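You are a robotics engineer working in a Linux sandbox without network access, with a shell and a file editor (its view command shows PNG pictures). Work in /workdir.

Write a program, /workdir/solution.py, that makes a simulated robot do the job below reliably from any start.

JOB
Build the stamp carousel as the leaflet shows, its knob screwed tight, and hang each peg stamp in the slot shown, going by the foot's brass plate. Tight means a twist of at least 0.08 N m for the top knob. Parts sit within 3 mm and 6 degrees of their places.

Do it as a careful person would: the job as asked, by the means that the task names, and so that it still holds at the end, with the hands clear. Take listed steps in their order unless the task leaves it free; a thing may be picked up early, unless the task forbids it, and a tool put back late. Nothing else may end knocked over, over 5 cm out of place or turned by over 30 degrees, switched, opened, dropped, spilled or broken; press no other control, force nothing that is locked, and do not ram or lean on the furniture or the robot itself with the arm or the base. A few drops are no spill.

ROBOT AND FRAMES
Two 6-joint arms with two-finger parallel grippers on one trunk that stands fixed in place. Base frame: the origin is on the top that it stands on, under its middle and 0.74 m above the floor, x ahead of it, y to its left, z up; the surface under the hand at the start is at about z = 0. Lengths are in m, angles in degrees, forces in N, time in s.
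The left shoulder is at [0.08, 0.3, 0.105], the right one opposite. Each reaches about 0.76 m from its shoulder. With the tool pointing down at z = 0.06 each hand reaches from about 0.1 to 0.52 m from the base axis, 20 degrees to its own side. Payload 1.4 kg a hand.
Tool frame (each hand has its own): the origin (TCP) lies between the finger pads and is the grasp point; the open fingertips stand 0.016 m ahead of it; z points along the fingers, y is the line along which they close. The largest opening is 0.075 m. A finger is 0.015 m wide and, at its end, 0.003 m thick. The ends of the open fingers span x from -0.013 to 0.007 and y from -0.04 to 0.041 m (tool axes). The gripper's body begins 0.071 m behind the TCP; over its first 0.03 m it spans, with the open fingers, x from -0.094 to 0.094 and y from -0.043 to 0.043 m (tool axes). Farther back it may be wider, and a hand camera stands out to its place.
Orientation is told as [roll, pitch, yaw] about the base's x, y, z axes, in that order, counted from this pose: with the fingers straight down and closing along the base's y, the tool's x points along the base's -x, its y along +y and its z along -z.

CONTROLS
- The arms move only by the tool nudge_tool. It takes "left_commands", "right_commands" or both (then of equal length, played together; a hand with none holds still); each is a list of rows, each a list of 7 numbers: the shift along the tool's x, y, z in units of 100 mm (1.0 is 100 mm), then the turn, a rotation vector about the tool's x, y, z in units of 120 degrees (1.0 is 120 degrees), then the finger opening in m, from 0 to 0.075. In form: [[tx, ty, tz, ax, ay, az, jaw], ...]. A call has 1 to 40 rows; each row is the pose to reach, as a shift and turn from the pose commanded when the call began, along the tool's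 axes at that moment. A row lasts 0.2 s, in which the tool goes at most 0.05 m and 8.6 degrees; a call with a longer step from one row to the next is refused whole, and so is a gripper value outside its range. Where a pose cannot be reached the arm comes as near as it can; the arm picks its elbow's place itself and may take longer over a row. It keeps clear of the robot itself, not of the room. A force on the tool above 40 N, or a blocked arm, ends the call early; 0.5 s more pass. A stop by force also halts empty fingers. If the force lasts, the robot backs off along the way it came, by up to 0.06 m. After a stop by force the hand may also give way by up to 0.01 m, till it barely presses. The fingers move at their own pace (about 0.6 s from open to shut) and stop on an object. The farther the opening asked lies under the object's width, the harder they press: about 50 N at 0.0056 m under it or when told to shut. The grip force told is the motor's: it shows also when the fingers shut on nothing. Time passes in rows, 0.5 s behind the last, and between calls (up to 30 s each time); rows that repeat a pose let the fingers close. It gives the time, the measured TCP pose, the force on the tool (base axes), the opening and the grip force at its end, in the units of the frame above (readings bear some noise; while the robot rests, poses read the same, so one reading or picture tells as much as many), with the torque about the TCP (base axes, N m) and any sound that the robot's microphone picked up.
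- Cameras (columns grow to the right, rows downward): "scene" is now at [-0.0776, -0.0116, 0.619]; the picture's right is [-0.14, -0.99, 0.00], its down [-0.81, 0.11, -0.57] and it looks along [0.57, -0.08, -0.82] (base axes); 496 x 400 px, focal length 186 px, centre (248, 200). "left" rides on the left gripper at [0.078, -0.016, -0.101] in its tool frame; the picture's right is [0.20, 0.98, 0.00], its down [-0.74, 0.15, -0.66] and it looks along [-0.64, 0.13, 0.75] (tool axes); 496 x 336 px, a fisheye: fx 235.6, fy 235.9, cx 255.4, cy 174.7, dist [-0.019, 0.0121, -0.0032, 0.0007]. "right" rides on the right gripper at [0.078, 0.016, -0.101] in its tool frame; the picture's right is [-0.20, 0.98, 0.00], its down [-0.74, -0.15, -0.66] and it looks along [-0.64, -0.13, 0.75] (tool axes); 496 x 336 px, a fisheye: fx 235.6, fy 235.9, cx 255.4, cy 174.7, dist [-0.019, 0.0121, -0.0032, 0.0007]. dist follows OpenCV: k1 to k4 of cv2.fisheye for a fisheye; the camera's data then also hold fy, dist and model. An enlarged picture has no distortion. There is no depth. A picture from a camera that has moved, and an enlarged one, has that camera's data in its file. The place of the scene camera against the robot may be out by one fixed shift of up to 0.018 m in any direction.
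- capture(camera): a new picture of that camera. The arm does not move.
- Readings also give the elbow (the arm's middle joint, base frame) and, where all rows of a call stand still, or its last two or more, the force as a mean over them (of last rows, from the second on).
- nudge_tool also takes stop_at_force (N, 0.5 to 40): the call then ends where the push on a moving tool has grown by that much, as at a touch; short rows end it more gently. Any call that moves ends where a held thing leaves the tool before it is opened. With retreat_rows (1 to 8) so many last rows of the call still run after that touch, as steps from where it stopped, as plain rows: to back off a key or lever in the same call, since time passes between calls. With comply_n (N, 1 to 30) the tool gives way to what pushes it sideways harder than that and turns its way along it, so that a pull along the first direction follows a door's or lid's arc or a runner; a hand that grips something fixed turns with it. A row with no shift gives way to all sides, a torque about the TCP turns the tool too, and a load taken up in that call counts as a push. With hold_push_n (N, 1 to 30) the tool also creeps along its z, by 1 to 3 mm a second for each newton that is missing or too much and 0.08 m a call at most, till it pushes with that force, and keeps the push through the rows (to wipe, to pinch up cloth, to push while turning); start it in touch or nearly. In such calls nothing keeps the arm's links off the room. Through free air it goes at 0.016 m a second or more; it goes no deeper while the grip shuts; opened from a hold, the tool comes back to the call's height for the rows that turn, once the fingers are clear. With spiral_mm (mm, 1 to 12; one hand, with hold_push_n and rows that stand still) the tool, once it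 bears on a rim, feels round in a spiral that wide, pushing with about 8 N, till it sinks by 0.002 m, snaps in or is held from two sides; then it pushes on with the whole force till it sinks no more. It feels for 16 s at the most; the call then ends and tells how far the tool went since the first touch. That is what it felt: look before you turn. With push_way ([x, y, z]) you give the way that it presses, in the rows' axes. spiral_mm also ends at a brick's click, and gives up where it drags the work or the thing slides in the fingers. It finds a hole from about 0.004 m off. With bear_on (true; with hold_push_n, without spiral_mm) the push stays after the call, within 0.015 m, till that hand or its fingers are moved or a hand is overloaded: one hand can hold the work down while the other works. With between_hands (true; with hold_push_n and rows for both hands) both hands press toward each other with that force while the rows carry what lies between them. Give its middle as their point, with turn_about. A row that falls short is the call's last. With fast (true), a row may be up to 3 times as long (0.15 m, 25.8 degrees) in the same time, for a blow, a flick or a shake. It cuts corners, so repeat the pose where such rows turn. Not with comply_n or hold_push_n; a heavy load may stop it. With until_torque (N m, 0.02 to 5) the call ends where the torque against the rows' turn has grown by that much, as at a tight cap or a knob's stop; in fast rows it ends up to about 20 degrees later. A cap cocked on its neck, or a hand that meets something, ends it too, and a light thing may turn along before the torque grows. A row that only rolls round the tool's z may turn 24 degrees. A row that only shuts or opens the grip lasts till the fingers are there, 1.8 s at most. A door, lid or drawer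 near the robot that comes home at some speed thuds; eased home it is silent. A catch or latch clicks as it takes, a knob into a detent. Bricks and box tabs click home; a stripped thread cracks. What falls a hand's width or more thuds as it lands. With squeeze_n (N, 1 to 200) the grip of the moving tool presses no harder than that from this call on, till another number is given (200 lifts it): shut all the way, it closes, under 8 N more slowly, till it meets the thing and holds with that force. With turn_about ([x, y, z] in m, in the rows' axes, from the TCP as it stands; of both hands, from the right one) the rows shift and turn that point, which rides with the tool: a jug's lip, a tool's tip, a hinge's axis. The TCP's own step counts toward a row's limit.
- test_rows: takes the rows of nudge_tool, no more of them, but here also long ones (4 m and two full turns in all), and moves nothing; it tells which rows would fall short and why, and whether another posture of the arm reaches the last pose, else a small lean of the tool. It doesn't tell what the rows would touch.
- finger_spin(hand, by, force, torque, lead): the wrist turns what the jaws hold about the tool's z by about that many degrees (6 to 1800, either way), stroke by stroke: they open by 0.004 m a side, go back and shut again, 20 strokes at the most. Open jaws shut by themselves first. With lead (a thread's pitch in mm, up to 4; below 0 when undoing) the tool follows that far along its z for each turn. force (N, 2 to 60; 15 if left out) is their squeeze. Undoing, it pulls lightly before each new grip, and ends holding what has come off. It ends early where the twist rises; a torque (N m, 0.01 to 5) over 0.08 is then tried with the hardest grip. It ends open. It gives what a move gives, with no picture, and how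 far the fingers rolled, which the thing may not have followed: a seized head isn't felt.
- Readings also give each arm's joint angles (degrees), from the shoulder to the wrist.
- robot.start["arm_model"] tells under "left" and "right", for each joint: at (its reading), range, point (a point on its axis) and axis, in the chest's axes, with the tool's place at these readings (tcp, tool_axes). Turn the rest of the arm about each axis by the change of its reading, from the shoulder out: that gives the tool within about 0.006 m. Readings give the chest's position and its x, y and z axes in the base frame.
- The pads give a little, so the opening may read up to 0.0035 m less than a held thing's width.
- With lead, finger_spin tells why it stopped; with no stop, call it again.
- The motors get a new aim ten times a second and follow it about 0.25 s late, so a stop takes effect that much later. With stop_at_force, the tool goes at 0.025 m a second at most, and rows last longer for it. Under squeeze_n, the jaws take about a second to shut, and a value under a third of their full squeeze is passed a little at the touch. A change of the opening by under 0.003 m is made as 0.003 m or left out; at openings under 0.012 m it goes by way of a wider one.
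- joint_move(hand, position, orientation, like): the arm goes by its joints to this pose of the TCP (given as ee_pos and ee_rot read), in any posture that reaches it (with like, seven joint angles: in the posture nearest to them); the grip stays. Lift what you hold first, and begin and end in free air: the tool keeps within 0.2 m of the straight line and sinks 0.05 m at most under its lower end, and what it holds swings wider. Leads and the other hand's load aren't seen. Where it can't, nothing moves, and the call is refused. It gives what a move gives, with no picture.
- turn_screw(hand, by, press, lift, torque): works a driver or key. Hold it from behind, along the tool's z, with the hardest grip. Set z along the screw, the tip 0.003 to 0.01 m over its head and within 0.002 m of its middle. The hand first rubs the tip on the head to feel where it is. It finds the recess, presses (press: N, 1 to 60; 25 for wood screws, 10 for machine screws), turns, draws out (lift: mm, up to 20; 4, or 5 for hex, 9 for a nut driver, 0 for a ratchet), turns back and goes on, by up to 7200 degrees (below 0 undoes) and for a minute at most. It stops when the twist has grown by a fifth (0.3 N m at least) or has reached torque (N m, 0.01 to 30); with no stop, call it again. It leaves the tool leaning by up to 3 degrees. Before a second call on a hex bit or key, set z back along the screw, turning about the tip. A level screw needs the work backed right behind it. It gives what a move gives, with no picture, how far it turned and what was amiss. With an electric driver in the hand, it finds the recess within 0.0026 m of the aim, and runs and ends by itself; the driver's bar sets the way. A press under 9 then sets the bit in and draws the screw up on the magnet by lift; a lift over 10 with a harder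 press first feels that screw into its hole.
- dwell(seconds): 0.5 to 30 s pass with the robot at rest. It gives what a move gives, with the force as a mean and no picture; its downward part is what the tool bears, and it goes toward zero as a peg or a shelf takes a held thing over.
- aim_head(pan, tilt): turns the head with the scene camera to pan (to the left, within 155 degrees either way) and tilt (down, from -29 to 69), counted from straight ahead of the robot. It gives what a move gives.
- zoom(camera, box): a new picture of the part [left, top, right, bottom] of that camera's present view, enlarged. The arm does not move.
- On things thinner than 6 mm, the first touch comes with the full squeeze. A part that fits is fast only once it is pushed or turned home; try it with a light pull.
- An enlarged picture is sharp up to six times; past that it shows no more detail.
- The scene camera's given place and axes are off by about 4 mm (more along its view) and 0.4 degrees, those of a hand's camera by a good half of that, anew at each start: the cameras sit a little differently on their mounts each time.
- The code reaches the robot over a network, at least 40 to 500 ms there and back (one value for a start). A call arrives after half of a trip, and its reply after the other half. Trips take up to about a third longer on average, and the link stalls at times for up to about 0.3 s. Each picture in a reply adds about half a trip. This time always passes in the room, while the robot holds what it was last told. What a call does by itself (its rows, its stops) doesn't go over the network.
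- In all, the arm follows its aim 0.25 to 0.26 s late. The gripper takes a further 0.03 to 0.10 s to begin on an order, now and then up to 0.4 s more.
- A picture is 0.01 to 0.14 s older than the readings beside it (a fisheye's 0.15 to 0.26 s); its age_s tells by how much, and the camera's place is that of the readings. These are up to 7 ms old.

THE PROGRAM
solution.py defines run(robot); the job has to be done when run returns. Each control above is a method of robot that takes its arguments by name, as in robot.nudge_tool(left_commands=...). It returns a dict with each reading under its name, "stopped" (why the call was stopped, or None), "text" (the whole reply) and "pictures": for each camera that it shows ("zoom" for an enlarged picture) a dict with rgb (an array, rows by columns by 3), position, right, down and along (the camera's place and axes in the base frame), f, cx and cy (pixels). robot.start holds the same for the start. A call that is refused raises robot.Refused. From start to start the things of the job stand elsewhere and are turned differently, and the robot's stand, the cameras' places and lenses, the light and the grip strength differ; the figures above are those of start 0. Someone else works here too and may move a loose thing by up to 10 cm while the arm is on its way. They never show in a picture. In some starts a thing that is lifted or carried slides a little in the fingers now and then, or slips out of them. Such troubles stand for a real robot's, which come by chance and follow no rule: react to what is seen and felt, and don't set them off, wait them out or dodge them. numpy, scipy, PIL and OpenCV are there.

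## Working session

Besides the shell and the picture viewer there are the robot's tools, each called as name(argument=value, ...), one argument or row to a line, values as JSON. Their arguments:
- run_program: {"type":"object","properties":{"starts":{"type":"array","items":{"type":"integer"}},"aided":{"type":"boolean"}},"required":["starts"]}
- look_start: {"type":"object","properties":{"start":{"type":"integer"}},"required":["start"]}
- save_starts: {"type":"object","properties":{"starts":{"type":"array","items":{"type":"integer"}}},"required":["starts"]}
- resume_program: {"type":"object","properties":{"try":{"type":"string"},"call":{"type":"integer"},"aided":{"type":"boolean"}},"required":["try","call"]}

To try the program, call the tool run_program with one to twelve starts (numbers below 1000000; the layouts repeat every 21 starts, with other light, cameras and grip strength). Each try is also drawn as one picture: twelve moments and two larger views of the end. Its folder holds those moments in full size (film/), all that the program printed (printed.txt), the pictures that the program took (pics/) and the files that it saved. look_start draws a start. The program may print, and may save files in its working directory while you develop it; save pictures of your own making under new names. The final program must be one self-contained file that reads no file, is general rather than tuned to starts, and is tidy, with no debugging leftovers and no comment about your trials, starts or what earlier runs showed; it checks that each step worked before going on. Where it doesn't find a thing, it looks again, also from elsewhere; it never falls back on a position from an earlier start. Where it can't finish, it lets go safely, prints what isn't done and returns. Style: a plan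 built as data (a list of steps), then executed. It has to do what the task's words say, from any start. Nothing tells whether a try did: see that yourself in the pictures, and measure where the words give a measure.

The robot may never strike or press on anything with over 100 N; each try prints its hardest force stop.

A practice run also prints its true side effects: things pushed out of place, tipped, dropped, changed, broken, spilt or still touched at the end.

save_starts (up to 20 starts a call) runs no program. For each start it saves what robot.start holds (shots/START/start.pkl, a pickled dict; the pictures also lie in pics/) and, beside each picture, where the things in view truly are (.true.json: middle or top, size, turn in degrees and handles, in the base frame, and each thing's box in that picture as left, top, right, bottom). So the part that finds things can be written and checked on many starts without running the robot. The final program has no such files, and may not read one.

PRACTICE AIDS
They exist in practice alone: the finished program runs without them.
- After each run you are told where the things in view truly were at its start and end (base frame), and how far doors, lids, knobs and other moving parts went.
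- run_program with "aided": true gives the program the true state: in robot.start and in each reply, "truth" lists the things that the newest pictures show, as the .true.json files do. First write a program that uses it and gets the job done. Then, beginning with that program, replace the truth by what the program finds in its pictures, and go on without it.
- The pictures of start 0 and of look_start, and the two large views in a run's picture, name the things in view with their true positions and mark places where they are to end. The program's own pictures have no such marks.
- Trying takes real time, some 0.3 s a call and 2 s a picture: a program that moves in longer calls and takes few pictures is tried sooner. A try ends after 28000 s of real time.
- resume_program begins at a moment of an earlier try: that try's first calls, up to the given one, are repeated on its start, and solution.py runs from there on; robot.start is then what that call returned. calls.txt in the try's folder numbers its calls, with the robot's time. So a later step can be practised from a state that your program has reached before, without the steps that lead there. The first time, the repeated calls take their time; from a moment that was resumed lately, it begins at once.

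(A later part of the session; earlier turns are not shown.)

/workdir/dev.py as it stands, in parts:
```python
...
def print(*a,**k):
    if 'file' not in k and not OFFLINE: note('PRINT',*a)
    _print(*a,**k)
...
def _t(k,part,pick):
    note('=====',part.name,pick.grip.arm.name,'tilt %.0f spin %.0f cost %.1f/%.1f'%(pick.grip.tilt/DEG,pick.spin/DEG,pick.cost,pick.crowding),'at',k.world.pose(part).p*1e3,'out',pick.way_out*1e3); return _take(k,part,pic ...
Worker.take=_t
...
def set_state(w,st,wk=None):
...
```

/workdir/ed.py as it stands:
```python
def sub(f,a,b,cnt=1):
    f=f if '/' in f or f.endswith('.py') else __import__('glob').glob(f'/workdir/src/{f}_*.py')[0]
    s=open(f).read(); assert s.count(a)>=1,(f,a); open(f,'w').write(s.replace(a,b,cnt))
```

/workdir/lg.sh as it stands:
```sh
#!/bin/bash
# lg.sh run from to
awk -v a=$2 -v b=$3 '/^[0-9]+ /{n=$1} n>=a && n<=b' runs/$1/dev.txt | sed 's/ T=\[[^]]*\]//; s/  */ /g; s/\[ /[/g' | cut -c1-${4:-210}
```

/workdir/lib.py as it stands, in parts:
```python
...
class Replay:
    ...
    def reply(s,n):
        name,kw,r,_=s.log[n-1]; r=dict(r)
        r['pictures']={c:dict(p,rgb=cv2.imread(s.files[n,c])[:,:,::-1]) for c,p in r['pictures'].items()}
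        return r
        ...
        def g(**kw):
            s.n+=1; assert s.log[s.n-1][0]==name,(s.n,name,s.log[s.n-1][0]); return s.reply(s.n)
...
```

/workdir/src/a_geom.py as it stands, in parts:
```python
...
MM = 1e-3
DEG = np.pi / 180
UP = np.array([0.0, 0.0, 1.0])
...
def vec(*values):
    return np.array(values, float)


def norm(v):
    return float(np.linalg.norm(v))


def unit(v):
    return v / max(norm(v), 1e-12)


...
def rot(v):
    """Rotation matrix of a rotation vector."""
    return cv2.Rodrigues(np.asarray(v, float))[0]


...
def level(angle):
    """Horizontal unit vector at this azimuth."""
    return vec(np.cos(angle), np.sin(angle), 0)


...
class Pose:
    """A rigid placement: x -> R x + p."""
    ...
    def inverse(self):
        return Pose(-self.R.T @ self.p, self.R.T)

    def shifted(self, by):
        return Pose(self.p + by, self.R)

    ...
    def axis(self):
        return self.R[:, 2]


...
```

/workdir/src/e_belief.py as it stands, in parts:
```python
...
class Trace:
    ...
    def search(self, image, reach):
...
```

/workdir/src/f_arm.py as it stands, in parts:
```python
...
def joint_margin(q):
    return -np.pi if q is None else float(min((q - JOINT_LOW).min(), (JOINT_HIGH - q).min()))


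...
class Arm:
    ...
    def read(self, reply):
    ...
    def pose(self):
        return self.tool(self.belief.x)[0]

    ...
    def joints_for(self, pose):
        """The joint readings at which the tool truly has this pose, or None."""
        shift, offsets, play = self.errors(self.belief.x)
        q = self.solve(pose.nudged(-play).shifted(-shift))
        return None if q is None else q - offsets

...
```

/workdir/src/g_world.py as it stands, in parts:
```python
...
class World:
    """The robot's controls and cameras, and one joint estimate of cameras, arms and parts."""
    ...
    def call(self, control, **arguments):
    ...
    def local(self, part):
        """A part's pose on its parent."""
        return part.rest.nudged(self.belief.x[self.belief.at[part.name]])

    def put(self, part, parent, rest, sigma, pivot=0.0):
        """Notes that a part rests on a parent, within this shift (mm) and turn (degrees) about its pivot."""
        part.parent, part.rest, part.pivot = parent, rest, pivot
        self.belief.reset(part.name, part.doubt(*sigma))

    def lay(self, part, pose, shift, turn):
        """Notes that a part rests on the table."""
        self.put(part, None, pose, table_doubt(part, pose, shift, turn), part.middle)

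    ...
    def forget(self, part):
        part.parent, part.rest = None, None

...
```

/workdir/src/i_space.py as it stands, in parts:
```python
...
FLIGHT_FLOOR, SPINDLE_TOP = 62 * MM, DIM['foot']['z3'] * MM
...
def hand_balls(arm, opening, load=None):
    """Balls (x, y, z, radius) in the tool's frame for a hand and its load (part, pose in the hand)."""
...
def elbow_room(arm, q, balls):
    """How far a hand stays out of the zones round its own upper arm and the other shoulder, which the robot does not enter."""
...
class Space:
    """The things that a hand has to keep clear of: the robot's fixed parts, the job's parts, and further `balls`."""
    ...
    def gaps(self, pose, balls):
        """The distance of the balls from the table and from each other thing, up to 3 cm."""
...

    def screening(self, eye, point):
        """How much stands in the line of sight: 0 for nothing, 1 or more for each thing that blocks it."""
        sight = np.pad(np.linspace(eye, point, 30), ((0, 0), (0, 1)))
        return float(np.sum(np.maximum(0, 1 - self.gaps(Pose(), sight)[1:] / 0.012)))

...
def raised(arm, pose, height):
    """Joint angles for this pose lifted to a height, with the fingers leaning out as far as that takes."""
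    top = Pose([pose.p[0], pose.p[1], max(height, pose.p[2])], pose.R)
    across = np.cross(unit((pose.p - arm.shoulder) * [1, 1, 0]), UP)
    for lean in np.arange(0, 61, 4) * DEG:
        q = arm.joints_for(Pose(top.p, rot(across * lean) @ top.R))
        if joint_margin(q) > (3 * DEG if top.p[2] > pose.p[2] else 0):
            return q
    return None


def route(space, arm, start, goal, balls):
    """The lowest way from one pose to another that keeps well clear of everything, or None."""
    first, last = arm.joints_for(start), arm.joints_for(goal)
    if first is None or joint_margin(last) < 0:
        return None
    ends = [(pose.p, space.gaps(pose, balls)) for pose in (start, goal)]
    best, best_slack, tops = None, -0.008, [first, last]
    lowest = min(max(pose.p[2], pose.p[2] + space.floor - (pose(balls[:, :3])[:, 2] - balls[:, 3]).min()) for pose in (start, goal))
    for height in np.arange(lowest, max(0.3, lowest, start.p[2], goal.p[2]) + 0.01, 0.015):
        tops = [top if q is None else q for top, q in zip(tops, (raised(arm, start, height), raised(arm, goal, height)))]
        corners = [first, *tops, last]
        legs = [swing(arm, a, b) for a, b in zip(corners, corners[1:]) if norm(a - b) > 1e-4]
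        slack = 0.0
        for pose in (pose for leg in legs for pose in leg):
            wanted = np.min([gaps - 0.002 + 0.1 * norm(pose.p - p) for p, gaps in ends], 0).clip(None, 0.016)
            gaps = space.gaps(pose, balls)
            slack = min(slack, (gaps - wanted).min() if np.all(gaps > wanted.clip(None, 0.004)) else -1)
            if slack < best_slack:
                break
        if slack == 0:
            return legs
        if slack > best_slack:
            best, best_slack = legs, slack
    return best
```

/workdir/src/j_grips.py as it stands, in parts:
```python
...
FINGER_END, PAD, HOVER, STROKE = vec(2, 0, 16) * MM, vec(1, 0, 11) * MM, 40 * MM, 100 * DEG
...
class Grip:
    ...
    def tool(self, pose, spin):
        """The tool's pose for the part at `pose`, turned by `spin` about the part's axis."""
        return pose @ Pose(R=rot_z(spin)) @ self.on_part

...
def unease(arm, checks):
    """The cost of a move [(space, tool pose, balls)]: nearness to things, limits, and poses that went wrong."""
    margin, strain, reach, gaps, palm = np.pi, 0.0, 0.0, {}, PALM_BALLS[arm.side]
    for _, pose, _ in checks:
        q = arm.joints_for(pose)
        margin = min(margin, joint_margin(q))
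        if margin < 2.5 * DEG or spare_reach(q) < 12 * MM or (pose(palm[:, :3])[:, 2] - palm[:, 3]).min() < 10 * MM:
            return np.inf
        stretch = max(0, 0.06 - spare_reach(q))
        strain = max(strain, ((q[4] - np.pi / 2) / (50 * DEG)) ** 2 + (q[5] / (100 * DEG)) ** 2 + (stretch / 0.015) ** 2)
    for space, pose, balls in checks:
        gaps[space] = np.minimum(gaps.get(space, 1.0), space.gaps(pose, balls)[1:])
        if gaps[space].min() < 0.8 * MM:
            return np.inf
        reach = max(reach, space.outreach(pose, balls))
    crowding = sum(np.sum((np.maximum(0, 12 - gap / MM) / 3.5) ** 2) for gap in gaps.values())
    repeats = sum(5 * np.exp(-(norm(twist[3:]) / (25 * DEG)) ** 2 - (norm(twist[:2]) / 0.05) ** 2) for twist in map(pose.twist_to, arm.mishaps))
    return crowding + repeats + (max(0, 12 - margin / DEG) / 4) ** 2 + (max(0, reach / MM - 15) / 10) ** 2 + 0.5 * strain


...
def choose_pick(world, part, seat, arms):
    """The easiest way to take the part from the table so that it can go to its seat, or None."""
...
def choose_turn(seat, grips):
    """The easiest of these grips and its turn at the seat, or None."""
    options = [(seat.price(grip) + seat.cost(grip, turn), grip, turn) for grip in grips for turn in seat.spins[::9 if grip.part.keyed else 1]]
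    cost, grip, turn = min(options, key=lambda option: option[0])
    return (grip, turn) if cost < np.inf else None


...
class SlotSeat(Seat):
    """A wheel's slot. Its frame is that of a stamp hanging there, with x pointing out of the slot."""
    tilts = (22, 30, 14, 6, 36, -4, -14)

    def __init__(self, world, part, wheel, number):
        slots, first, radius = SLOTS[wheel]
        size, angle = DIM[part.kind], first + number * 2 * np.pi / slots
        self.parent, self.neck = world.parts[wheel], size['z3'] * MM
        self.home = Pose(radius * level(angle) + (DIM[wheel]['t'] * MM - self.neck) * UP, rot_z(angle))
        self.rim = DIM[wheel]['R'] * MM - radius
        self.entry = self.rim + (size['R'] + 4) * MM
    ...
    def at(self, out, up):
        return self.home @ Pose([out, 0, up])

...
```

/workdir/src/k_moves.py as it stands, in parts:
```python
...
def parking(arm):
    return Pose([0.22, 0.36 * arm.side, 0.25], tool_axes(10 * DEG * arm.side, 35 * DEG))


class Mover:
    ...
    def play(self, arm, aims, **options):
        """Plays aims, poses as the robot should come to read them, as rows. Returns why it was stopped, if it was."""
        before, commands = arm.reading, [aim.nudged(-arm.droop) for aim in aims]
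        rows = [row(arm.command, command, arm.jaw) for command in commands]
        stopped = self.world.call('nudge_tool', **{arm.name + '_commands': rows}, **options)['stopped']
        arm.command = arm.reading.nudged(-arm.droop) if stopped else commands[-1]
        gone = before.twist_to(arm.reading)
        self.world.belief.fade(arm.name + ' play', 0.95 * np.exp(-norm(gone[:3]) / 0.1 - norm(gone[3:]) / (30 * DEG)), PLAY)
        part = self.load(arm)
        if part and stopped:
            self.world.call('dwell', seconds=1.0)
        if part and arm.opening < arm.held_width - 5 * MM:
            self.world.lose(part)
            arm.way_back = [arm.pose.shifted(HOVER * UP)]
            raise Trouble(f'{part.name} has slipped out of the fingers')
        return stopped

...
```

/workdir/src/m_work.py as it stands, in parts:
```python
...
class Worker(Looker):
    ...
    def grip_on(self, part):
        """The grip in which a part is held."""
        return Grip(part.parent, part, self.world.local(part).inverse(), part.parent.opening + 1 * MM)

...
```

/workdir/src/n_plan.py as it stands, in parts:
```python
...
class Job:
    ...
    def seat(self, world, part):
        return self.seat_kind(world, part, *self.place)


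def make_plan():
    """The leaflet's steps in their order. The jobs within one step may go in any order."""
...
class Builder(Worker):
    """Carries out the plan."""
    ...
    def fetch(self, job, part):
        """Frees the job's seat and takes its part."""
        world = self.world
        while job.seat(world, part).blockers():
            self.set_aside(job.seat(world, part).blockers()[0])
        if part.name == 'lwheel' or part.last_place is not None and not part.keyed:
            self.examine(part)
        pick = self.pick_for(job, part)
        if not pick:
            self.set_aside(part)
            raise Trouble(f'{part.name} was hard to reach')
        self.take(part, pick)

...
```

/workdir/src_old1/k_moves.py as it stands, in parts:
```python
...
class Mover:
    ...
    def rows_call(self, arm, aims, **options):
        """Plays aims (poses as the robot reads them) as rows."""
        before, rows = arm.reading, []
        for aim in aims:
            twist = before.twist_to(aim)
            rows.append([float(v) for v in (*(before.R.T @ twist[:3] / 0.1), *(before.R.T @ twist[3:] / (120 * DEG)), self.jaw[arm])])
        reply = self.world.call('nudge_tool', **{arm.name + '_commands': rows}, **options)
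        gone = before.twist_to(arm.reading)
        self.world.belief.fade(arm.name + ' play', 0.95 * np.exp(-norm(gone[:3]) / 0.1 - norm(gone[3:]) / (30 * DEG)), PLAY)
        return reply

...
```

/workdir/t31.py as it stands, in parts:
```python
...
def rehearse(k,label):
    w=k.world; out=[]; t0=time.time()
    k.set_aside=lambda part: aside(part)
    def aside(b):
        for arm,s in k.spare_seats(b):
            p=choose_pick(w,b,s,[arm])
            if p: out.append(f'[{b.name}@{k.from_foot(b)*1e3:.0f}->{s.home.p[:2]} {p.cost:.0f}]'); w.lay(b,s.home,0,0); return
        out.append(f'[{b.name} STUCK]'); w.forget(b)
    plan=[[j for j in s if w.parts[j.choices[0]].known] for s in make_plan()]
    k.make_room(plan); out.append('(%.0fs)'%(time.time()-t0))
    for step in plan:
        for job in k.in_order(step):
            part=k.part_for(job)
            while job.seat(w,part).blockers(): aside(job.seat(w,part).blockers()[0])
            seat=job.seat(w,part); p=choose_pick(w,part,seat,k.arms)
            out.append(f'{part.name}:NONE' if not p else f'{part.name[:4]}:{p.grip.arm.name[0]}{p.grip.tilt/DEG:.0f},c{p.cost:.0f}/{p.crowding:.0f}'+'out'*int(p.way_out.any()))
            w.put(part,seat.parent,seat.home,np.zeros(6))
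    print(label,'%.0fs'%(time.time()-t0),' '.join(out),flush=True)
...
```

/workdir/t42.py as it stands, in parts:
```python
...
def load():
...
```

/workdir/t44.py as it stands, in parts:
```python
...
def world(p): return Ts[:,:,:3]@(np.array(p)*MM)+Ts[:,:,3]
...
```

```bash
cd /workdir && python3 - <<'E'
import pickle,glob,collections,re
c=collections.Counter()
for d in sorted(glob.glob('runs/02[45]_start*')):
    log=pickle.load(open(d+'/log.pkl','rb'))
    for n,e in enumerate(log):
        r=e[2]
        if e[0]=='nudge_tool':
            ls=[l for l in r['text'].split('\n') if not any(l.startswith(k) for k in('left_','right_','chest','clock','head'))]
            t=re.sub(r'[-\d.]+','#',' / '.join(ls))[:330]
            c[t,bool(r['stopped'])]+=1
for k,v in c.most_common(60): print(v,k)
E
python3 t51.py
```

```text
4506 ("left joints allow a turn about the tool's z of: [#, #]", False)
1987 ("right joints allow a turn about the tool's z of: [#, #]", False)
42 ("left hand out of reach, approached as far as the arm can: row # (row #: joint # at its end (# is at the shoulder); short by # m and # degrees) / left joints allow a turn about the tool's z of: [#, #]", False)
24 ("left joints allow a turn about the tool's z of: [#, #] / stopped in row # (left hand): the torque grew by the amount asked; the commanded pose is now the measured one", True)
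20 ("left hand out of reach, approached as far as the arm can: row # (row #: the arm would meet the robot's body; short by # m and # degrees) / left joints allow a turn about the tool's z of: [#, #]", False)
14 ("left hand out of reach, approached as far as the arm can: row # (row #: joint #, # at its end (# is at the shoulder); short by # m and # degrees) / left joints allow a turn about the tool's z of: [#, #]", False)
11 ("left hand out of reach, approached as far as the arm can: row # (row #: joint # at its end (# is at the shoulder); short by # m and # degrees) / left joints allow a turn about the tool's z of: [#, #] / stops so far: #", False)
10 ("left joints allow a turn about the tool's z of: [#, #] / stops so far: # / stopped in row # (left hand): the arm was blocked (arm near the robot's body); the commanded pose is now the measured one", True)
8 ("right hand out of reach, approached as far as the arm can: row # (row #: the arm would meet the robot's body; short by # m and # degrees) / right joints allow a turn about the tool's z of: [#, #]", False)
7 ("right hand out of reach, approached as far as the arm can: row # (row #: joint # at its end (# is at the shoulder); short by # m and # degrees) / right joints allow a turn about the tool's z of: [#, #]", False)
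7 ("left hand out of reach, approached as far as the arm can: row # (row #: the arm would meet the robot's body; short by # m and # degrees) / left joints allow a turn about the tool's z of: [#, #] / stops so far: #", False)
6 ("right joints allow a turn about the tool's z of: [#, #] / stops so far: #", False)
4 ("right joints allow a turn about the tool's z of: [#, #] / stopped in row # (right hand): the torque grew by the amount asked; the commanded pose is now the measured one", True)
2 ("left joints allow a turn about the tool's z of: [#, #] / heard: thud / stopped in row # (left hand): the held thing left the tool; the commanded pose is now the measured one", True)
2 ("right hand out of reach, approached as far as the arm can: row # (row #: the arm would meet the other arm; short by # m and # degrees) / right joints allow a turn about the tool's z of: [#, #]", False)
2 ("left joints allow a turn about the tool's z of: [#, #] / stops so far: #", False)
1 ("left joints allow a turn about the tool's z of: [#, #] / heard: thud, thud", False)
1 ("right joints allow a turn about the tool's z of: [#, #] / stopped in row # (right hand): the held thing left the tool; the commanded pose is now the measured one", True)
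1 ("right joints allow a turn about the tool's z of: [#, #] / heard: thud / stopped in row # (right hand): the held thing left the tool; the commanded pose is now the measured one", True)
yellow (0.139, 0.272) left -32:6/14@20 -26:7/7@10 -20:5/13@20 -14:4/9@20 -8:3/3@10 -2:3/3@10 4:-2/-2@10 10:-7/-7@0 16:-13/-13@0
yellow (0.139, 0.272) right 40:-11/-11@120 46:-5/-4@120 52:-1/8@130 58:3/17@140
yellow (0.155, 0.285) left -32:18/23@30 -26:18/22@30 -20:17/21@30 -14:16/20@30 -8:13/14@30 -2:8/8@20 4:8/8@20 10:0/0@20 16:-4/-4@10 22:-10/-10@10
yellow (0.155, 0.285) right 40:-12/-12@110 46:-1/-1@120 52:3/5@120 58:6/17@130
yellow (0.142, 0.234) left -32:26/29@0 -26:26/28@0 -20:26/27@0 -14:25/26@0 -8:22/22@0 -2:15/15@0 4:12/12@350 10:8/8@350 16:0/0@350 22:-3/-3@340 28:-11/-11@340
yellow (0.142, 0.234) right -32:18/18@320 -26:17/17@320 28:-5/-5@110 34:12/12@130 40:16/16@130 46:18/18@140 52:19/19@140 58:19/19@140
yellow (0.158, 0.264) left -32:25/29@20 -26:25/28@20 -20:25/28@20 -14:23/26@20 -8:20/20@20 -2:13/13@20 4:13/13@10 10:6/6@10 16:-1/-1@10 22:-4/-4@0 28:-12/-12@0
yellow (0.158, 0.264) right 34:-9/-9@90 40:4/4@120 46:14/14@120 52:18/27@130 58:19/30@130
yellow (0.145, 0.3) left -32:7/15@40 -26:8/8@30 -20:6/15@40 -14:5/9@40 -8:4/4@30 -2:3/5@30 4:-2/-2@30 10:-6/-6@20 16:-13/-13@20
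yellow (0.145, 0.3) right 52:-11/-11@120 58:-8/0@130
yellow (0.135, 0.199) left -32:22/22@0 -26:21/21@0 -20:21/21@0 -14:20/20@0 -8:19/19@0 -2:19/19@0 4:18/18@0 10:15/15@350 16:13/13@340 22:10/10@210 28:10/10@30 34:9/9@230 40:1/2@10
yellow (0.135, 0.199) right -32:14/14@330 -26:13/13@330 -20:12/12@330 -14:12/12@330 -8:9/9@320 22:8/8@40 28:13/13@20 34:12/12@20 40:13/13@150 46:14/14@150 52:15/15@150 58:16/16@150
grey (0.171, -0.289) left 40:-1/-1@260 46:4/4@250 52:16/16@240
grey (0.171, -0.289) right -32:30/30@330 -26:30/30@320 -20:30/30@320 -14:29/29@320 -8:25/25@330 -2:23/23@330 4:16/16@330 10:8/8@330 16:5/5@340 22:1/1@270 28:-3/-3@290 34:-10/-9@300
grey (0.145, -0.28) left 46:-7/-7@240 52:-1/7@230
grey (0.145, -0.28) right -32:13/13@340 -26:11/17@330 -20:9/16@330 -14:8/8@340 -8:8/8@340 -2:4/4@340 4:-3/-3@340 10:-5/-5@350 16:-13/-13@350
collar1 (0.15, 0.28) left -32:17/17@30 -26:16/16@30 -20:14/16@30 -14:11/16@30 -8:6/13@30 -2:3/3@20 4:1/1@20 10:-9/-9@20
collar1 (0.15, 0.28) right 46:-8/-8@130
```

```bash
cd /workdir && python3 - <<'E'
import pickle,glob,collections,re
for d in sorted(glob.glob('runs/02[45]_start*')):
    log=pickle.load(open(d+'/log.pkl','rb')); out=[]
    for n,e in enumerate(log):
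        r=e[2]
        if e[0]=='nudge_tool' and 'out of reach' in r['text']:
            m=re.search(r'row (\d+) \(row \d+: (.*?); short by ([\d.]+) m and ([\d.]+)',r['text'])
            rows=len(e[1].get('left_commands') or e[1].get('right_commands'))
            why=m.group(2); why='body' if 'body' in why else 'other' if 'other' in why else 'j'+re.search(r'joint ([\d, ]+) at',why).group(1)
            out.append(f'{n+1}:{m.group(1)}/{rows} {why} {m.group(3)} {m.group(4)}')
    print(d,len(out),' | '.join(out[:7]))
E
```

```text
runs/024_start3 0 
runs/024_start4 0 
runs/024_start5 0 
runs/024_start6 0 
runs/024_start7 1 351:2/4 body 0.005 0.0
runs/024_start8 0 
runs/025_start10 0 
runs/025_start11 9 489:1/6 body 0.006 0.0 | 491:5/8 body 0.008 0.0 | 498:1/10 j4 0.02 1.0 | 520:2/15 j4 0.008 4.0 | 522:6/14 j4 0.01 2.0 | 524:3/10 j4 0.019 5.0 | 526:1/12 j4 0.005 4.0
runs/025_start12 0 
runs/025_start13 4 316:4/6 other 0.003 0.0 | 318:1/4 other 0.008 0.0 | 457:4/6 body 0.007 0.0 | 459:1/4 body 0.008 0.0
runs/025_start14 1 279:2/4 body 0.01 0.0
runs/025_start15 1 390:2/4 body 0.01 0.0
runs/025_start16 0 
runs/025_start17 24 314:1/4 body 0.007 0.0 | 368:7/9 body 0.011 3.0 | 381:4/17 body 0.002 5.0 | 383:1/16 body 0.003 7.0 | 385:10/33 body 0.002 6.0 | 386:1/25 body 0.001 7.0 | 410:4/9 body 0.003 4.0
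runs/025_start18 1 421:2/4 body 0.007 0.0
runs/025_start19 68 317:3/6 body 0.004 0.0 | 319:2/5 body 0.007 0.0 | 320:7/9 body 0.005 0.0 | 326:1/11 j4 0.025 3.0 | 338:8/15 j4 0.017 7.0 | 342:6/19 j4 0.005 0.0 | 343:1/17 j4 0.021 4.0
runs/025_start21 0 
runs/025_start9 2 283:2/4 body 0.006 0.0 | 423:2/4 body 0.006 0.0
```

```bash
cd /workdir && cat > t52.py <<'E'
from lib import *
import re
allm=[]
for d in sorted(glob.glob('runs/02[45]_start*')):
    R=Replay(d[5:]); w=World(R); sp=Space(w); out=[]; low=[]
    for n,e in enumerate(R.log):
        r=e[2]
        if e[0]!='nudge_tool': continue
        arm=w.arms['left' if 'left_commands' in e[1] else 'right']; arm.read(r); B=hand_balls(arm,arm.opening)
        er=elbow_room(arm,arm.joints,B)*1e3; g=sp.gaps(arm.reading,B)[1:]*1e3
        short='out of reach' in r['text'] and 'would meet' in r['text']
        if short and len(out)<4: out.append(f'{n+1}:{arm.name[0]} er={er:.0f} g={g.round()} at={(arm.reading.p*1e3).round()}')
        elif not short and min(er,g.min())<2 and not out: low.append(f'{n+1}:{er:.0f}/{g.min():.0f}')
    print(d,' | '.join(out),'  LOW',' '.join(low[:12]))
E
python3 t52.py
```

```text
runs/024_start3    LOW 
runs/024_start4    LOW 28:30/2
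runs/024_start5    LOW 296:-0/29 298:-2/17 299:-2/18
runs/024_start6    LOW 225:-5/30 226:-5/30 397:2/30 398:2/30
runs/024_start7 351:r er=0 g=[30. 30. 30. 30. 30.] at=[ 175. -234.   48.]   LOW 
runs/024_start8    LOW 188:2/30 409:1/23 410:2/27
runs/025_start10    LOW 288:-3/29 289:-2/29 422:1/20 423:2/21
runs/025_start11 489:r er=-4 g=[30. 30. 30. 30. 30.] at=[ 167. -280.   87.] | 491:r er=-4 g=[30. 30. 30. 30. 30.] at=[ 168. -282.   86.]   LOW 394:30/0 396:30/1 398:30/1 399:30/-0 400:30/-0 401:30/0 448:2/28 449:1/28 487:-4/30
runs/025_start12    LOW 263:-2/23 265:-4/23 339:-2/28 341:-2/17 342:-2/17
runs/025_start13 316:r er=-8 g=[30. 10. 27. 30. 30.] at=[127. 244.  88.] | 318:r er=-8 g=[30. 10. 26. 30. 30.] at=[126. 244.  88.] | 457:r er=-6 g=[30. 30. 30. 29. 30.] at=[ 252. -271.   80.] | 459:r er=-6 g=[30. 30. 30. 29. 30.] at=[ 251. -272.   79.]   LOW 314:-8/13
runs/025_start14 279:l er=-1 g=[30. 23. 30. 30. 30.] at=[167. 285.  57.]   LOW 277:1/25
runs/025_start15 390:r er=1 g=[30. 30. 30. 21. 30.] at=[ 151. -228.   57.]   LOW 247:-5/30 248:-4/30 249:-5/30 250:-5/30
runs/025_start16    LOW 278:0/30 280:-6/29 281:-6/29 439:-0/30 441:-5/27 442:-5/27 443:-4/26 444:-4/26
runs/025_start17 314:l er=-10 g=[30. 28. 30. 30. 30.] at=[160. 281.  69.] | 368:l er=6 g=[30. 30. 30. 30. 30.] at=[162. 288. 109.] | 381:l er=-4 g=[30. 30. 30. 30. 30.] at=[155. 284.  97.] | 383:l er=-4 g=[30. 30. 30. 30. 30.] at=[155. 284.  97.]   LOW 269:-5/30 270:-4/30 271:-3/30 310:0/30 312:-10/28
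runs/025_start18 421:r er=-1 g=[30. 30. 30. 24. 29.] at=[ 176. -274.   59.]   LOW 419:2/29
runs/025_start19 317:l er=-10 g=[30. 23. 30. 30. 30.] at=[144. 269.  82.] | 319:l er=-10 g=[30. 24. 30. 30. 30.] at=[144. 269.  82.] | 320:l er=-10 g=[30. 24. 30. 30. 30.] at=[145. 269.  84.] | 355:l er=3 g=[29. 30. -3. 30. 30.] at=[ 33. 162.  77.]   LOW 315:-4/24
runs/025_start21    LOW 
runs/025_start9 283:l er=-2 g=[30. 26. 30. 30. 30.] at=[173. 289.  68.] | 423:r er=-3 g=[30. 30. 30. 21. 24.] at=[ 167. -254.   54.]   LOW 
```

```bash
cd /workdir && python3 - <<'E'
from ed import sub
sub('i','''    def screening(self, eye, point):''','''    def room(self, arm, pose, balls):
        """The gaps of an arm's hand, followed by that to the robot's own arms."""
        return np.r_[self.gaps(pose, balls), elbow_room(arm, arm.joints_for(pose), balls)]

    def screening(self, eye, point):''')
sub('i','''    """Joint angles for this pose lifted to a height, with the fingers leaning out as far as that takes."""
    top = Pose([pose.p[0], pose.p[1], max(height, pose.p[2])], pose.R)
    across = np.cross(unit((pose.p - arm.shoulder) * [1, 1, 0]), UP)
    for lean in np.arange(0, 61, 4) * DEG:
        q = arm.joints_for(Pose(top.p, rot(across * lean) @ top.R))
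        if joint_margin(q) > (3 * DEG if top.p[2] > pose.p[2] else 0):
            return q
    return None
''','''    """Joint angles for this pose lifted to a height, drawn away from the shoulder, and leaning out as far as that takes."""
    rise, out = max(0, height - pose.p[2]), (pose.p - arm.shoulder) * [1, 1, 0]
    top = pose.p + rise * UP + np.clip(0.17 - norm(out), 0, 2 * rise) * unit(out)
    for lean in np.arange(0, 61, 4) * DEG:
        q = arm.joints_for(Pose(top, rot(np.cross(unit(out), UP) * lean) @ pose.R))
        if joint_margin(q) > (3 * DEG if rise else 0):
            return q
    return None
''')
sub('i',"ends = [(pose.p, space.gaps(pose, balls)) for pose in (start, goal)]","ends = [(pose.p, space.room(arm, pose, balls)) for pose in (start, goal)]")
sub('i',"            gaps = space.gaps(pose, balls)\n            slack","            gaps = space.room(arm, pose, balls)\n            slack")
sub('j',"gaps[space] = np.minimum(gaps.get(space, 1.0), space.gaps(pose, balls)[1:])","gaps[space] = np.minimum(gaps.get(space, 1.0), space.room(arm, pose, balls)[1:])")
sub('j',"tilts = (22, 30, 14, 6, 36, -4, -14)","tilts = (22, 30, 14, 6, 36, -4, -14, -24)",2)
sub('k','''        stopped = self.world.call('nudge_tool', **{arm.name + '_commands': rows}, **options)['stopped']
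''','''        reply = self.world.call('nudge_tool', **{arm.name + '_commands': rows}, **options)
        stopped = reply['stopped'] or ('the arm fell short of a pose' if 'out of reach' in reply['text'] else None)
''')
sub('n',"if part.name == 'lwheel' or part.last_place is not None and not part.keyed:","if part.name == 'lwheel' or part.last_place is not None and not part.keyed and part not in self.steady:")
E
cat src/a_geom.py | sed -n 1,117p | grep -n "^def \|^class \|    def " | tr '\n' ' '
cat > t53.py <<'E'
from lib import *
# near-column rehearsal: pick, routes to and from it
w=World(Replay('025_start17')); set_state(w,pickle.load(open(sorted(glob.glob('runs/025_start17/ck*.pkl'),key=lambda f:int(f.split('ck')[1][:-4]))[4],'rb'))); k=Builder(w)
for p in w.parts.values():
    if p.loose and p is not w.foot and p.name not in('swheel',): w.forget(p)
print([p.name for p in w.parts.values() if p.known])
name=sys.argv[1]; part=w.parts[name]; job=[j for s in make_plan() for j in s if name in j.choices][0]
def least(arm,legs,B): return min(elbow_room(arm,arm.joints_for(p),B) for l in legs for p in l)*1e3 if legs else -99
for side in (1,-1):
  for r in (80,90,100,115,130,160,200):
    out=[]
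    for az in (15,0,-20,-45):
        xy=vec(0.06,0.3*side,0)+r*MM*level(az*side*DEG)
        if xy[0]<0.115 or abs(xy[1])>0.335: continue
        w.lay(part,Pose(xy),0,0); seat=job.seat(w,part); t=time.time(); p=choose_pick(w,part,seat,k.arms)
        if not p: out.append(f'{az}:NONE'); continue
        g,arm=p.grip,p.grip.arm; tool=g.tool(w.pose(part),p.spin); B=hand_balls(arm,g.wide)
        a=route(Space(w),arm,parking(arm),tool.shifted(g.hover*UP),B)
        c=route(Space(w),arm,tool.shifted(g.hover*UP),parking(arm),B)
        w.put(part,arm,g.tool(Pose(),p.spin).inverse(),np.zeros(6)); L=hand_balls(arm,g.width,(part,w.local(part)))
        ch=choose_turn(seat,[k.grip_on(part)])
        goal=k.goal(part,seat.parent,seat.at(seat.entry,HOVER),ch[1]) if isinstance(seat,SlotSeat) else k.goal(part,w.foot,Pose((SPINDLE_TOP+0.016)*UP),ch[1])
        b=route(Space(w),arm,tool.shifted(HOVER*UP),goal,L)
        out.append(f'{az}:{arm.name[0]} t{np.sign(g.on_part.axis[0])*g.tilt/DEG:.0f} c{p.cost:.0f} {least(arm,a,B):.0f}/{least(arm,c,B):.0f}/{least(arm,b,L):.0f} {time.time()-t:.0f}s')
    print(side,r,' | '.join(out),flush=True)
E
python3 t53.py yellow
```

```text
16:def vec(*values): 20:def norm(v): 24:def unit(v): 28:def skew(v): 32:def rot(v): 37:def rotvec(R): 41:def rot_x(a): 46:def rot_y(a): 51:def rot_z(a): 56:def level(angle): 61:def azimuth(v): 65:def wrap(angle, period=2 * np.pi): 69:def angle_between(a, b): 73:def turn_onto(a, b): 78:def orthonormal(R): 83:class Pose: 86:    def __init__(self, p=(0, 0, 0), R=None): 90:    def __matmul__(self, other): 93:    def __call__(self, points): 96:    def inverse(self): 99:    def shifted(self, by): 102:    def nudged(self, twist): 106:    def twist_to(self, other): 110:    def axis(self): 114:def upright(pose): ['foot', 'lwheel',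 'swheel', 'collar2', 'sleeve1']
1 80 15:NONE | 0:NONE | -20:NONE | -45:l t-24 c26 3/10/13 0s
1 90 15:l t-24 c26 6/12/20 0s | 0:l t-24 c18 7/13/17 0s | -20:l t-24 c17 8/12/16 0s | -45:l t-24 c12 9/16/22 0s
1 100 15:l t-24 c20 15/21/27 0s | 0:l t-24 c11 17/20/24 0s | -20:l t-24 c11 18/20/23 0s | -45:l t-24 c10 14/19/29 0s
1 115 15:l t-24 c18 19/25/30 0s | 0:l t-24 c10 27/30/30 0s | -20:l t-24 c9 27/30/30 0s | -45:r t36 c6 23/30/17 1s
1 130 15:l t-24 c18 22/30/30 1s | 0:l t-24 c9 28/30/30 1s | -20:l t22 c6 22/30/30 1s | -45:r t30 c5 30/30/30 1s
1 160 0:l t30 c8 30/30/30 1s | -20:l t30 c5 22/25/30 1s | -45:r t30 c5 30/30/30 1s
1 200 0:l t30 c6 30/30/30 1s | -20:l t30 c5 30/30/30 1s | -45:r t22 c5 30/30/30 1s
-1 80 15:r t-24 c163 2/11/13 0s | 0:r t-14 c63 3/12/13 0s | -20:r t-24 c39 3/11/15 0s | -45:NONE
-1 90 15:r t6 c80 6/14/17 0s | 0:r t-4 c45 10/18/21 0s | -20:r t-14 c8 14/20/24 0s | -45:r t-24 c19 13/19/26 0s
-1 100 15:r t-24 c19 15/17/23 0s | 0:r t-24 c8 14/19/27 0s | -20:r t-14 c6 23/25/30 0s | -45:r t-14 c8 17/24/30 0s
-1 115 15:r t-24 c15 23/28/30 0s | 0:r t-24 c6 25/30/30 0s | -20:r t14 c5 23/30/30 1s | -45:r t14 c6 25/25/29 1s
-1 130 15:r t-24 c15 23/30/30 1s | 0:r t-24 c5 29/30/30 1s | -20:r t22 c5 29/30/30 1s | -45:r t22 c5 27/30/30 1s
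-1 160 0:r t-24 c5 30/30/30 1s | -20:r t22 c5 30/30/30 1s | -45:r t22 c5 30/30/30 1s
-1 200 0:r t-24 c5 30/30/30 1s | -20:r t22 c5 30/30/30 1s | -45:r t22 c5 30/30/30 1s
```

```bash
cd /workdir && python3 - <<'E'
from ed import sub
sub('dev.py',"'tilt %.0f spin %.0f cost %.1f/%.1f'%(pick.grip.tilt/DEG,","'tilt %.0f spin %.0f cost %.1f/%.1f'%(pick.grip.tilt/DEG*np.sign(pick.grip.on_part.axis[0]),")
sub('t31.py',"{p.grip.tilt/DEG:.0f}","{p.grip.tilt/DEG*np.sign(p.grip.on_part.axis[0]):.0f}")
E
for d in runs/02[45]_start*; do n=$(grep 'CHECKPOINT.*finding' $d/dev.txt | cut -d' ' -f2); echo -n "${d#runs/}:$n "; done > ready.txt; cat ready.txt; echo
(python3 t31.py $(cut -d' ' -f1-9 ready.txt) > a.txt 2>&1 &  python3 t31.py $(cut -d' ' -f10-18 ready.txt) > b.txt 2>&1; wait); cat a.txt b.txt
```

```text
024_start3:39 024_start4:39 024_start5:39 024_start6:39 024_start7:39 024_start8:39 025_start10:39 025_start11:39 025_start12:39 025_start13:39 025_start14:39 025_start15:39 025_start16:39 025_start17:39 025_start18:39 025_start19:39 025_start21:39 025_start9:39 
024_start3:39 15s (4s) coll:l28,c6/0 slee:l28,c4/0 lwhe:r34,c1/0 purp:l-14,c8/1out gree:l22,c11/3 teal:l22,c5/0 oran:r30,c5/0 blue:l22,c5/0 red:r22,c4/0 pink:l22,c4/0 yell:l30,c5/0 slee:l28,c1/0 swhe:r28,c1/0 whit:l30,c5/0 brow:r30,c7/0 grey:l36,c8/0 blac:r30,c5/0 coll:l34,c4/0 knob:r34,c1/0
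024_start4:39 17s (5s) coll:l28,c7/0 slee:l28,c4/0 lwhe:r34,c1/0 red:r22,c4/0 teal:l22,c5/0 gree:l30,c5/0 oran:r22,c4/0 blue:l22,c5/0 purp:l22,c4/0 yell:l30,c5/0 pink:l22,c4/0 slee:r34,c1/0 swhe:l28,c1/0 whit:r22,c4/0 grey:r30,c7/0 blac:r22,c4/0 brow:r30,c6/0 coll:l28,c3/0 knob:r34,c2/2
024_start5:39 15s (4s) coll:l22,c7/0 slee:l34,c5/0 lwhe:r34,c1/0 gree:l30,c6/0 red:r22,c4/0 teal:l22,c5/0 purp:l22,c4/0 oran:l22,c5/0 blue:l22,c5/0 yell:r30,c5/0 pink:l30,c5/0 slee:l28,c1/0 swhe:l28,c1/0 grey:l30,c7/0 whit:r22,c4/0 brow:l36,c5/0 blac:r22,c4/0 coll:l28,c3/0 knob:r34,c1/0
024_start6:39 16s (4s) coll:l22,c9/1 slee:l28,c4/0 lwhe:r34,c1/0 gree:l30,c6/1 teal:l22,c5/0 blue:l22,c5/0 red:l22,c5/0 oran:l22,c5/0 purp:l22,c4/0 pink:l22,c4/0 yell:l30,c5/0 slee:r34,c1/0 swhe:r28,c1/0 grey:r30,c7/0 brow:l22,c5/0 whit:l30,c5/0 blac:r22,c5/1 coll:l28,c3/0 knob:r30,c0/0
024_start7:39 14s (4s) coll:l28,c7/0 slee:l28,c4/0 lwhe:r34,c1/0 teal:l22,c7/1 gree:l22,c5/0 oran:l22,c5/0 red:r22,c4/0 blue:l22,c5/0 yell:l30,c5/0 purp:l22,c4/0 pink:l22,c4/0 slee:l34,c1/0 swhe:r28,c1/0 whit:r22,c4/0 brow:r30,c6/0 blac:r30,c5/0 grey:r30,c8/0 coll:l28,c3/0 knob:l30,c0/0
024_start8:39 16s (4s) coll:l28,c6/0 slee:l28,c4/0 lwhe:r34,c1/0 gree:l30,c6/1out blue:l22,c5/0 teal:l22,c5/0 red:l22,c5/0 yell:r22,c5/0 pink:l22,c4/0 oran:l22,c5/0 purp:l22,c4/0 slee:l28,c1/0 swhe:r28,c1/0out whit:r22,c4/0 brow:l22,c4/0 grey:r30,c7/0 blac:r14,c6/1 coll:l34,c4/0 knob:r26,c0/0
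025_start10:39 17s [knob@116->[ 0.32 -0.28] 0] (5s) coll:l28,c7/0 slee:l28,c4/0 lwhe:r34,c1/0 teal:l22,c5/0 gree:l30,c5/0 blue:l22,c5/0 pink:l22,c4/0 red:r22,c4/0 oran:l22,c5/0 yell:l30,c5/0 purp:l22,c4/0 slee:l28,c1/0 swhe:l28,c1/0 whit:r22,c4/0 blac:r22,c5/0 brow:r30,c6/0 grey:r30,c7/0 coll:l28,c3/0 knob:r34,c1/0
025_start11:39 17s [knob@113->[ 0.33 -0.28] 0] (5s) coll:l28,c6/0 slee:l28,c4/0 lwhe:r34,c1/0 gree:l30,c5/0 teal:l22,c5/0 oran:l22,c5/0 red:r22,c4/0 blue:l22,c5/0 yell:l30,c5/0 purp:l22,c4/0 pink:l22,c4/0 slee:l28,c1/0 swhe:l28,c1/0 whit:r22,c4/0 blac:r22,c4/0 brow:r30,c6/0 grey:r-24,c13/1 coll:l34,c4/0 knob:r30,c1/0
025_start12:39 17s (5s) coll:l28,c7/0 slee:l28,c4/0 lwhe:r34,c1/0 gree:l30,c5/0 teal:l22,c5/0 red:l22,c5/0 oran:l22,c5/0 blue:l22,c5/0 purp:l22,c4/0 pink:l22,c4/0 yell:l-14,c13/1 slee:l28,c1/0 swhe:l28,c1/0 whit:r30,c5/0 blac:r22,c4/0 brow:r30,c6/0 grey:r30,c7/0 coll:l28,c3/0 knob:r30,c1/0
025_start13:39 14s [knob@109->[0.35 0.24] 0] (2s) coll:l28,c7/0 slee:l28,c4/0 lwhe:r34,c1/0 gree:l30,c7/0 teal:l22,c6/0 blue:l22,c5/0 oran:l30,c5/0 purp:l22,c4/0 red:r22,c4/0 pink:l22,c4/0 yell:r36,c12/6 slee:l28,c1/0 swhe:r28,c1/0 blac:r22,c4/0 whit:r22,c5/0 brow:r30,c7/0 grey:r30,c9/1 coll:l28,c4/1 knob:l30,c0/0
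025_start14:39 14s (4s) coll:l28,c7/0 slee:l28,c4/0 lwhe:r34,c1/0 gree:l30,c7/2out teal:l22,c5/0 red:r22,c4/0 oran:l22,c5/0 blue:l22,c5/0 purp:l22,c4/0 pink:l22,c4/0 yell:l22,c9/3 slee:l34,c1/0 swhe:l28,c1/0 whit:r30,c5/0 brow:l30,c5/0 blac:r22,c4/0 grey:r30,c8/0 coll:l28,c3/0 knob:r34,c1/0
025_start15:39 14s (3s) coll:l28,c8/1 slee:l28,c4/0 lwhe:r34,c1/0 gree:l30,c6/1 teal:l22,c5/0 red:r22,c4/0 oran:l22,c5/0 blue:l22,c5/0 yell:l30,c5/0 pink:l22,c4/0 purp:l22,c4/0 slee:l28,c1/0 swhe:l28,c1/0 brow:l22,c4/0 whit:r22,c4/0 blac:r22,c7/2 grey:r30,c10/0 coll:l28,c3/0 knob:r34,c5/4
025_start16:39 13s (3s) coll:l28,c6/0 slee:l28,c4/0 lwhe:r34,c1/0 blue:l-24,c5/0 teal:l22,c5/0 gree:l30,c7/1 red:l22,c5/0 oran:l22,c5/0 yell:l30,c5/0 purp:l22,c4/0 pink:l22,c4/0 slee:r34,c1/0 swhe:r28,c1/0 whit:r22,c4/0 brow:l30,c5/0 grey:r30,c8/0 blac:r22,c5/1 coll:l34,c4/1 knob:l30,c0/0
025_start17:39 16s (5s) coll:l28,c6/0 slee:l28,c4/0 lwhe:r34,c1/0 blue:l30,c6/1 gree:l30,c5/0 teal:l22,c5/0 red:r22,c4/0 pink:l22,c4/0 purp:l22,c4/0 oran:l22,c5/0 yell:l-14,c16/3 slee:l34,c1/0 swhe:r28,c1/0 whit:r22,c4/0 brow:l22,c4/0 blac:r-24,c15/7 grey:r-24,c15/1 coll:l28,c3/0 knob:l34,c5/4
025_start18:39 16s (5s) coll:l28,c7/0 slee:l28,c4/0 lwhe:r34,c1/0 gree:l30,c6/0 blue:l22,c5/0 teal:l22,c5/0 red:r22,c4/0 oran:l22,c5/0 purp:l22,c4/0 pink:l22,c4/0 yell:l30,c8/2 slee:l28,c1/0 swhe:l28,c1/0 brow:l30,c5/0 whit:r22,c4/0 blac:r22,c4/0 grey:r22,c10/1 coll:l28,c3/0 knob:l34,c1/1
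025_start19:39 15s [knob@114->[0.14 0.07] 0] (4s) coll:l28,c7/0 slee:l28,c4/0 lwhe:r34,c1/0 gree:l30,c8/3out teal:l22,c5/0 red:r22,c4/0 blue:l22,c5/0 oran:l22,c5/0 purp:l22,c4/0 pink:l22,c4/0 yell:l-14,c26/11 slee:l28,c1/0 swhe:l28,c1/0 whit:l22,c5/0 grey:l30,c7/0 brow:r36,c8/0 blac:r22,c5/1 coll:l28,c3/0 knob:l26,c0/0
025_start21:39 15s (4s) coll:l28,c7/0 slee:l28,c4/0 lwhe:r34,c1/0 gree:l36,c14/6out teal:l22,c5/0 blue:l22,c5/0 red:r22,c4/0 oran:l22,c5/0 yell:l30,c5/0 purp:l22,c4/0 pink:l22,c4/0 slee:l28,c1/0 swhe:l28,c1/0 whit:r22,c5/0 brow:l36,c6/0 blac:r22,c4/0 grey:r30,c8/0 coll:l34,c4/0 knob:l26,c0/0
025_start9:39 17s [knob@96->[0.3  0.28] 0] (6s) coll:l28,c7/0 slee:l28,c4/0 lwhe:r34,c1/0 gree:l30,c6/1 teal:l22,c5/0 purp:l22,c4/0 red:r22,c4/0 blue:l22,c5/0 pink:l22,c4/0 oran:l22,c5/0 yell:l22,c11/3 slee:l28,c1/0 swhe:l28,c1/0 whit:r30,c5/0 brow:l22,c4/0 grey:r36,c10/0 blac:r22,c7/1 coll:l28,c3/0 knob:l26,c0/0
```

```bash
cd /workdir && sed -n 1,75p src/b_shapes.py; ./lg.sh 025_start13 552 572 250
```

```text
# ---------------------------------------------------------------- shapes of the parts (given in mm)

class Piece:
    """One simple solid of a part: convex ('hull'), a flat cut-out ('plate') or a flat patch ('mark').

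    A piece `facing` down shows only from below. Above its `crown` it is a glossy dome, whose outline is hard to see.
    Its true outline strays from the given one by its `roughness`.
    """

    def __init__(self, kind, material, points, thickness=0.0, facing=1, crown=np.inf, roughness=0.16):
        self.kind, self.material, self.facing, self.crown, self.roughness = kind, material, facing, crown * MM, roughness * MM
        self.points = np.array(points, float) * MM
        self.thickness = thickness * MM
        low, high = self.points.min(0), self.points.max(0)
        self.centre = (low + high) / 2
        self.radius = norm(high - low) / 2
        self.half_height = (high[2] - low[2]) / 2


def circle(radius, z, count=48):
    a = np.arange(count) * 2 * np.pi / count
    return np.c_[radius * np.cos(a), radius * np.sin(a), np.full(count, z)]


def square(side, z):
    return np.array([[x * side / 2, y * side / 2, z] for x, y in ((1, 1), (-1, 1), (-1, -1), (1, -1))])


def turned(material, profile, count=48, **traits):
    return Piece('hull', material, np.vstack([circle(r, z, count) for r, z in profile]), **traits)


def slotted_disc(radius, slots, first, width, inner, mouth, z):
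    points = []
    half, edge = width / 2, width / 2 + mouth
    rim = np.sqrt(radius ** 2 - edge ** 2)
    slot = np.array([[rim, -edge, z], [rim - mouth, -half, z], [inner, -half, z],
                     [inner, half, z], [rim - mouth, half, z], [rim, edge, z]])
    side = np.arcsin(edge / radius)
    for k in range(slots):
        a = first + k * 2 * np.pi / slots
        points += list(slot @ rot_z(a).T)
        for b in np.linspace(a + side, a + 2 * np.pi / slots - side, 72 // slots)[1:-1]:
            points.append(radius * level(b) + z * UP)
    return points


def foot_shape(d):
    return [turned('foot', [(d['R'], d['z0']), (d['R'], d['h'] - d['c']), (d['R'] - d['c2'], d['h'])], 96),
            Piece('mark', 'brass', [[d['x1'], d['w'], d['h']], [d['x0'], d['w'], d['h']], [d['x0'], -d['w'], d['h']], [d['x1'], -d['w'], d['h']]]),
            Piece('hull', 'steel', np.vstack([square(d['s'], d['h']), square(d['s'], d['z1']), square(d['s2'], d['z2'])])),
            turned('steel', [(d['r'], d['z2']), (d['r'], d['z3'] - 1), (d['r'] - 1, d['z3'])], 24)]


def ring_shape(material, d):
    return [turned(material, [(d['r'] - d['c'], 0), (d['r'], d['c']), (d['r'], d['h'] - d['c']), (d['r'] - d['c'], d['h'])]),
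            Piece('mark', 'hole', circle(d['b'], d['h'])), Piece('mark', 'hole', circle(d['b'], 0), facing=-1)]


def wheel_shape(slots, first, d):
    return [Piece('plate', 'wood', slotted_disc(d['R'], slots, first, d['w'], d['i'], d['m'], d['t']), d['t']),
            turned('hub', [(d['r'], d['t']), (d['r'], d['h'] - 0.5), (d['r'] - 0.5, d['h'])]),
            Piece('mark', 'hole', square(d['s'], d['h'])), Piece('mark', 'hole', square(d['s'], 0), facing=-1)]


def stamp_shape(colour, d):
    return [turned('wood', [(d['R'], d['z0']), (d['R'], d['z1']), (d['R'] * 0.6, d['z2'])]),
            turned('wood', [(d['n'], d['z2']), (d['n'], d['z3'])], 24),
            turned(colour, [(d['r'] - 0.7, d['z3']), (d['r'], d['z3'] + 0.9), (d['r'], d['z4']),
                            (0.83 * d['r'], d['z5'] - 1.8), (0.45 * d['r'], d['z5'])], crown=d['z4'] + 2),
            turned('rubber', [(d['R'] - 0.9, 0), (d['R'] - 0.9, d['z0'])], facing=-1)]


def knob_shape(d):
    return [turned('black', [(d['b'], 0), (d['b'], d['z0'])]),
552 see left zoom n=94 low= dtool=[-0.1 -0.4 0.8 -0. -0.1 -0. ]
553 move left 5 t=1033.2 at=[345.2 241.4 26.3] miss=[-0.5 -1. -0.4 0.1 0. -0.2] w=41.4 F=[-0.5, 0.2, 0.7] 
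554 move left 3 t=1035.4 at=[345.3 241. 25.7] miss=[-0.4 -0.1 0.3 -0. 0. 0.1] w=24.9 F=[1.1, 0.3, -0.1] 
555 move left 6 t=1037.5 at=[345.5 241.3 63.1] miss=[-0.1 -0.1 2.1 -0. -0.1 0.1] w=24.9 F=[1.0, -1.3, -0.9] 
556 move left 15 t=1041.6 at=[361.7 16.1 187.7] miss=[2.4 -0.9 -0.8 0.2 0.1 0.4] w=24.9 F=[-0.3, -1.0, 0.3] 
557 see left full n=159 low= dtool=[-0.5 -1. -0.5 0.1 0.1 -0.1] held knob 1.00/14 off=[-0.1 -0.1 0.7 -0.1 1.3 0. ] onfoot=[2.6 0.2 160.8] lean=[-1.4 0.1]
558 see left zoom n=371 low= dtool=[0.2 -0.1 -0.4 0.1 -0. -0. ] held knob 0.98/44 off=[-0.3 0.1 1.1 0.1 3.4 0.2] onfoot=[1.9 0.1 160.2] lean=[-3.4 0.1]
559 move left 3 t=1044.7 at=[361. 16.1 175.9] miss=[0.8 -0.9 1.4 -0.1 -0.2 -0. ] w=24.9 F=[1.3, -0.6, -0.2] 
560 see left zoom n=329 low= dtool=[0.7 0.7 -0.7 0.1 -0. 0. ] held knob 0.97/43 off=[-0.6 0.2 1.4 0.3 3.6 0.4] onfoot=[-0.5 -2.3 149. ] lean=[-0.3 0.2]
561 move left 3 t=1047.0 at=[360.4 14.3 176.9] miss=[0.5 0.4 -0.6 0.1 -0.2 0.1] w=24.9 F=[0.0, 0.9, -1.0] 
562 move left 8 t=1049.5 at=[361.5 15.1 170.1] miss=[-0.6 -0.6 -5.4 0.2 0.8 0. ] w=24.9 F=[-0.7, 0.4, 8.2] 
563 see left zoom n=309 low= dtool=[-0.6 -0.8 0.5 -0. -0.1 -0. ] held knob 0.96/43 off=[-0.6 0.2 1.4 0.3 3.2 0.9] onfoot=[-0.3 0.6 144.6] lean=[1.3 0. ]
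564 move left 16 t=1054.4 at=[369.5 23.5 169.5] miss=[1.9 0.5 -4.2 0.2 -0.5 -0.4] w=24.9 F=[-1.7, 2.0, 7.0] 
565 move left 3 t=1055.9 at=[371. 23.2 165.9] miss=[0.4 0.8 -0.6 0.2 -0.3 -0.1] w=34.9 F=[-0.6, 0.5, 0.1] 
566 move left 5 t=1057.8 at=[371.6 22.2 184.8] miss=[-0.6 1. 1. 0.1 0.1 -0. ] w=34.9 F=[-0.2, 0.9, -1.4] 
567 move left 18 t=1062.4 at=[363.3 14.2 199.9] miss=[0.2 0.8 1.1 -0.2 -0.2 0.1] w=40.9 F=[-0.3, -1.0, 0.5] ['heard: thud, thud']
568 see left full n=111 low=brown:0.57/7,knob:0.28/22! dtool=[-0.3 0. -0.7 0.1 0. 0. ]
569 move left 5 t=1065.3 at=[363.8 14.9 187.2] miss=[-0.1 0. -0.1 -0.2 0. -0.1] w=40.9 F=[-1.5, -0.2, -1.0] 
570 see left zoom n=218 low=brown:0.34/18,knob:0.18/92! dtool=[0. -0.5 -0.3 0. -0. 0. ]
PRINT the knob: knob is not under the hand
571 move left 4 t=1068.3 at=[364.4 13.9 201.8] miss=[-0.8 1.1 -0.8 0.1 0.2 0. ] w=40.9 F=[-1.4, 0.7, -1.8] 
572 move left 17 t=1072.7 at=[220.6 360.9 250. ] miss=[-0.5 -0.4 0.6 -0.3 0.1 -0.6] w=40.9 F=[-0.6, -0.1, 1.1] 
```

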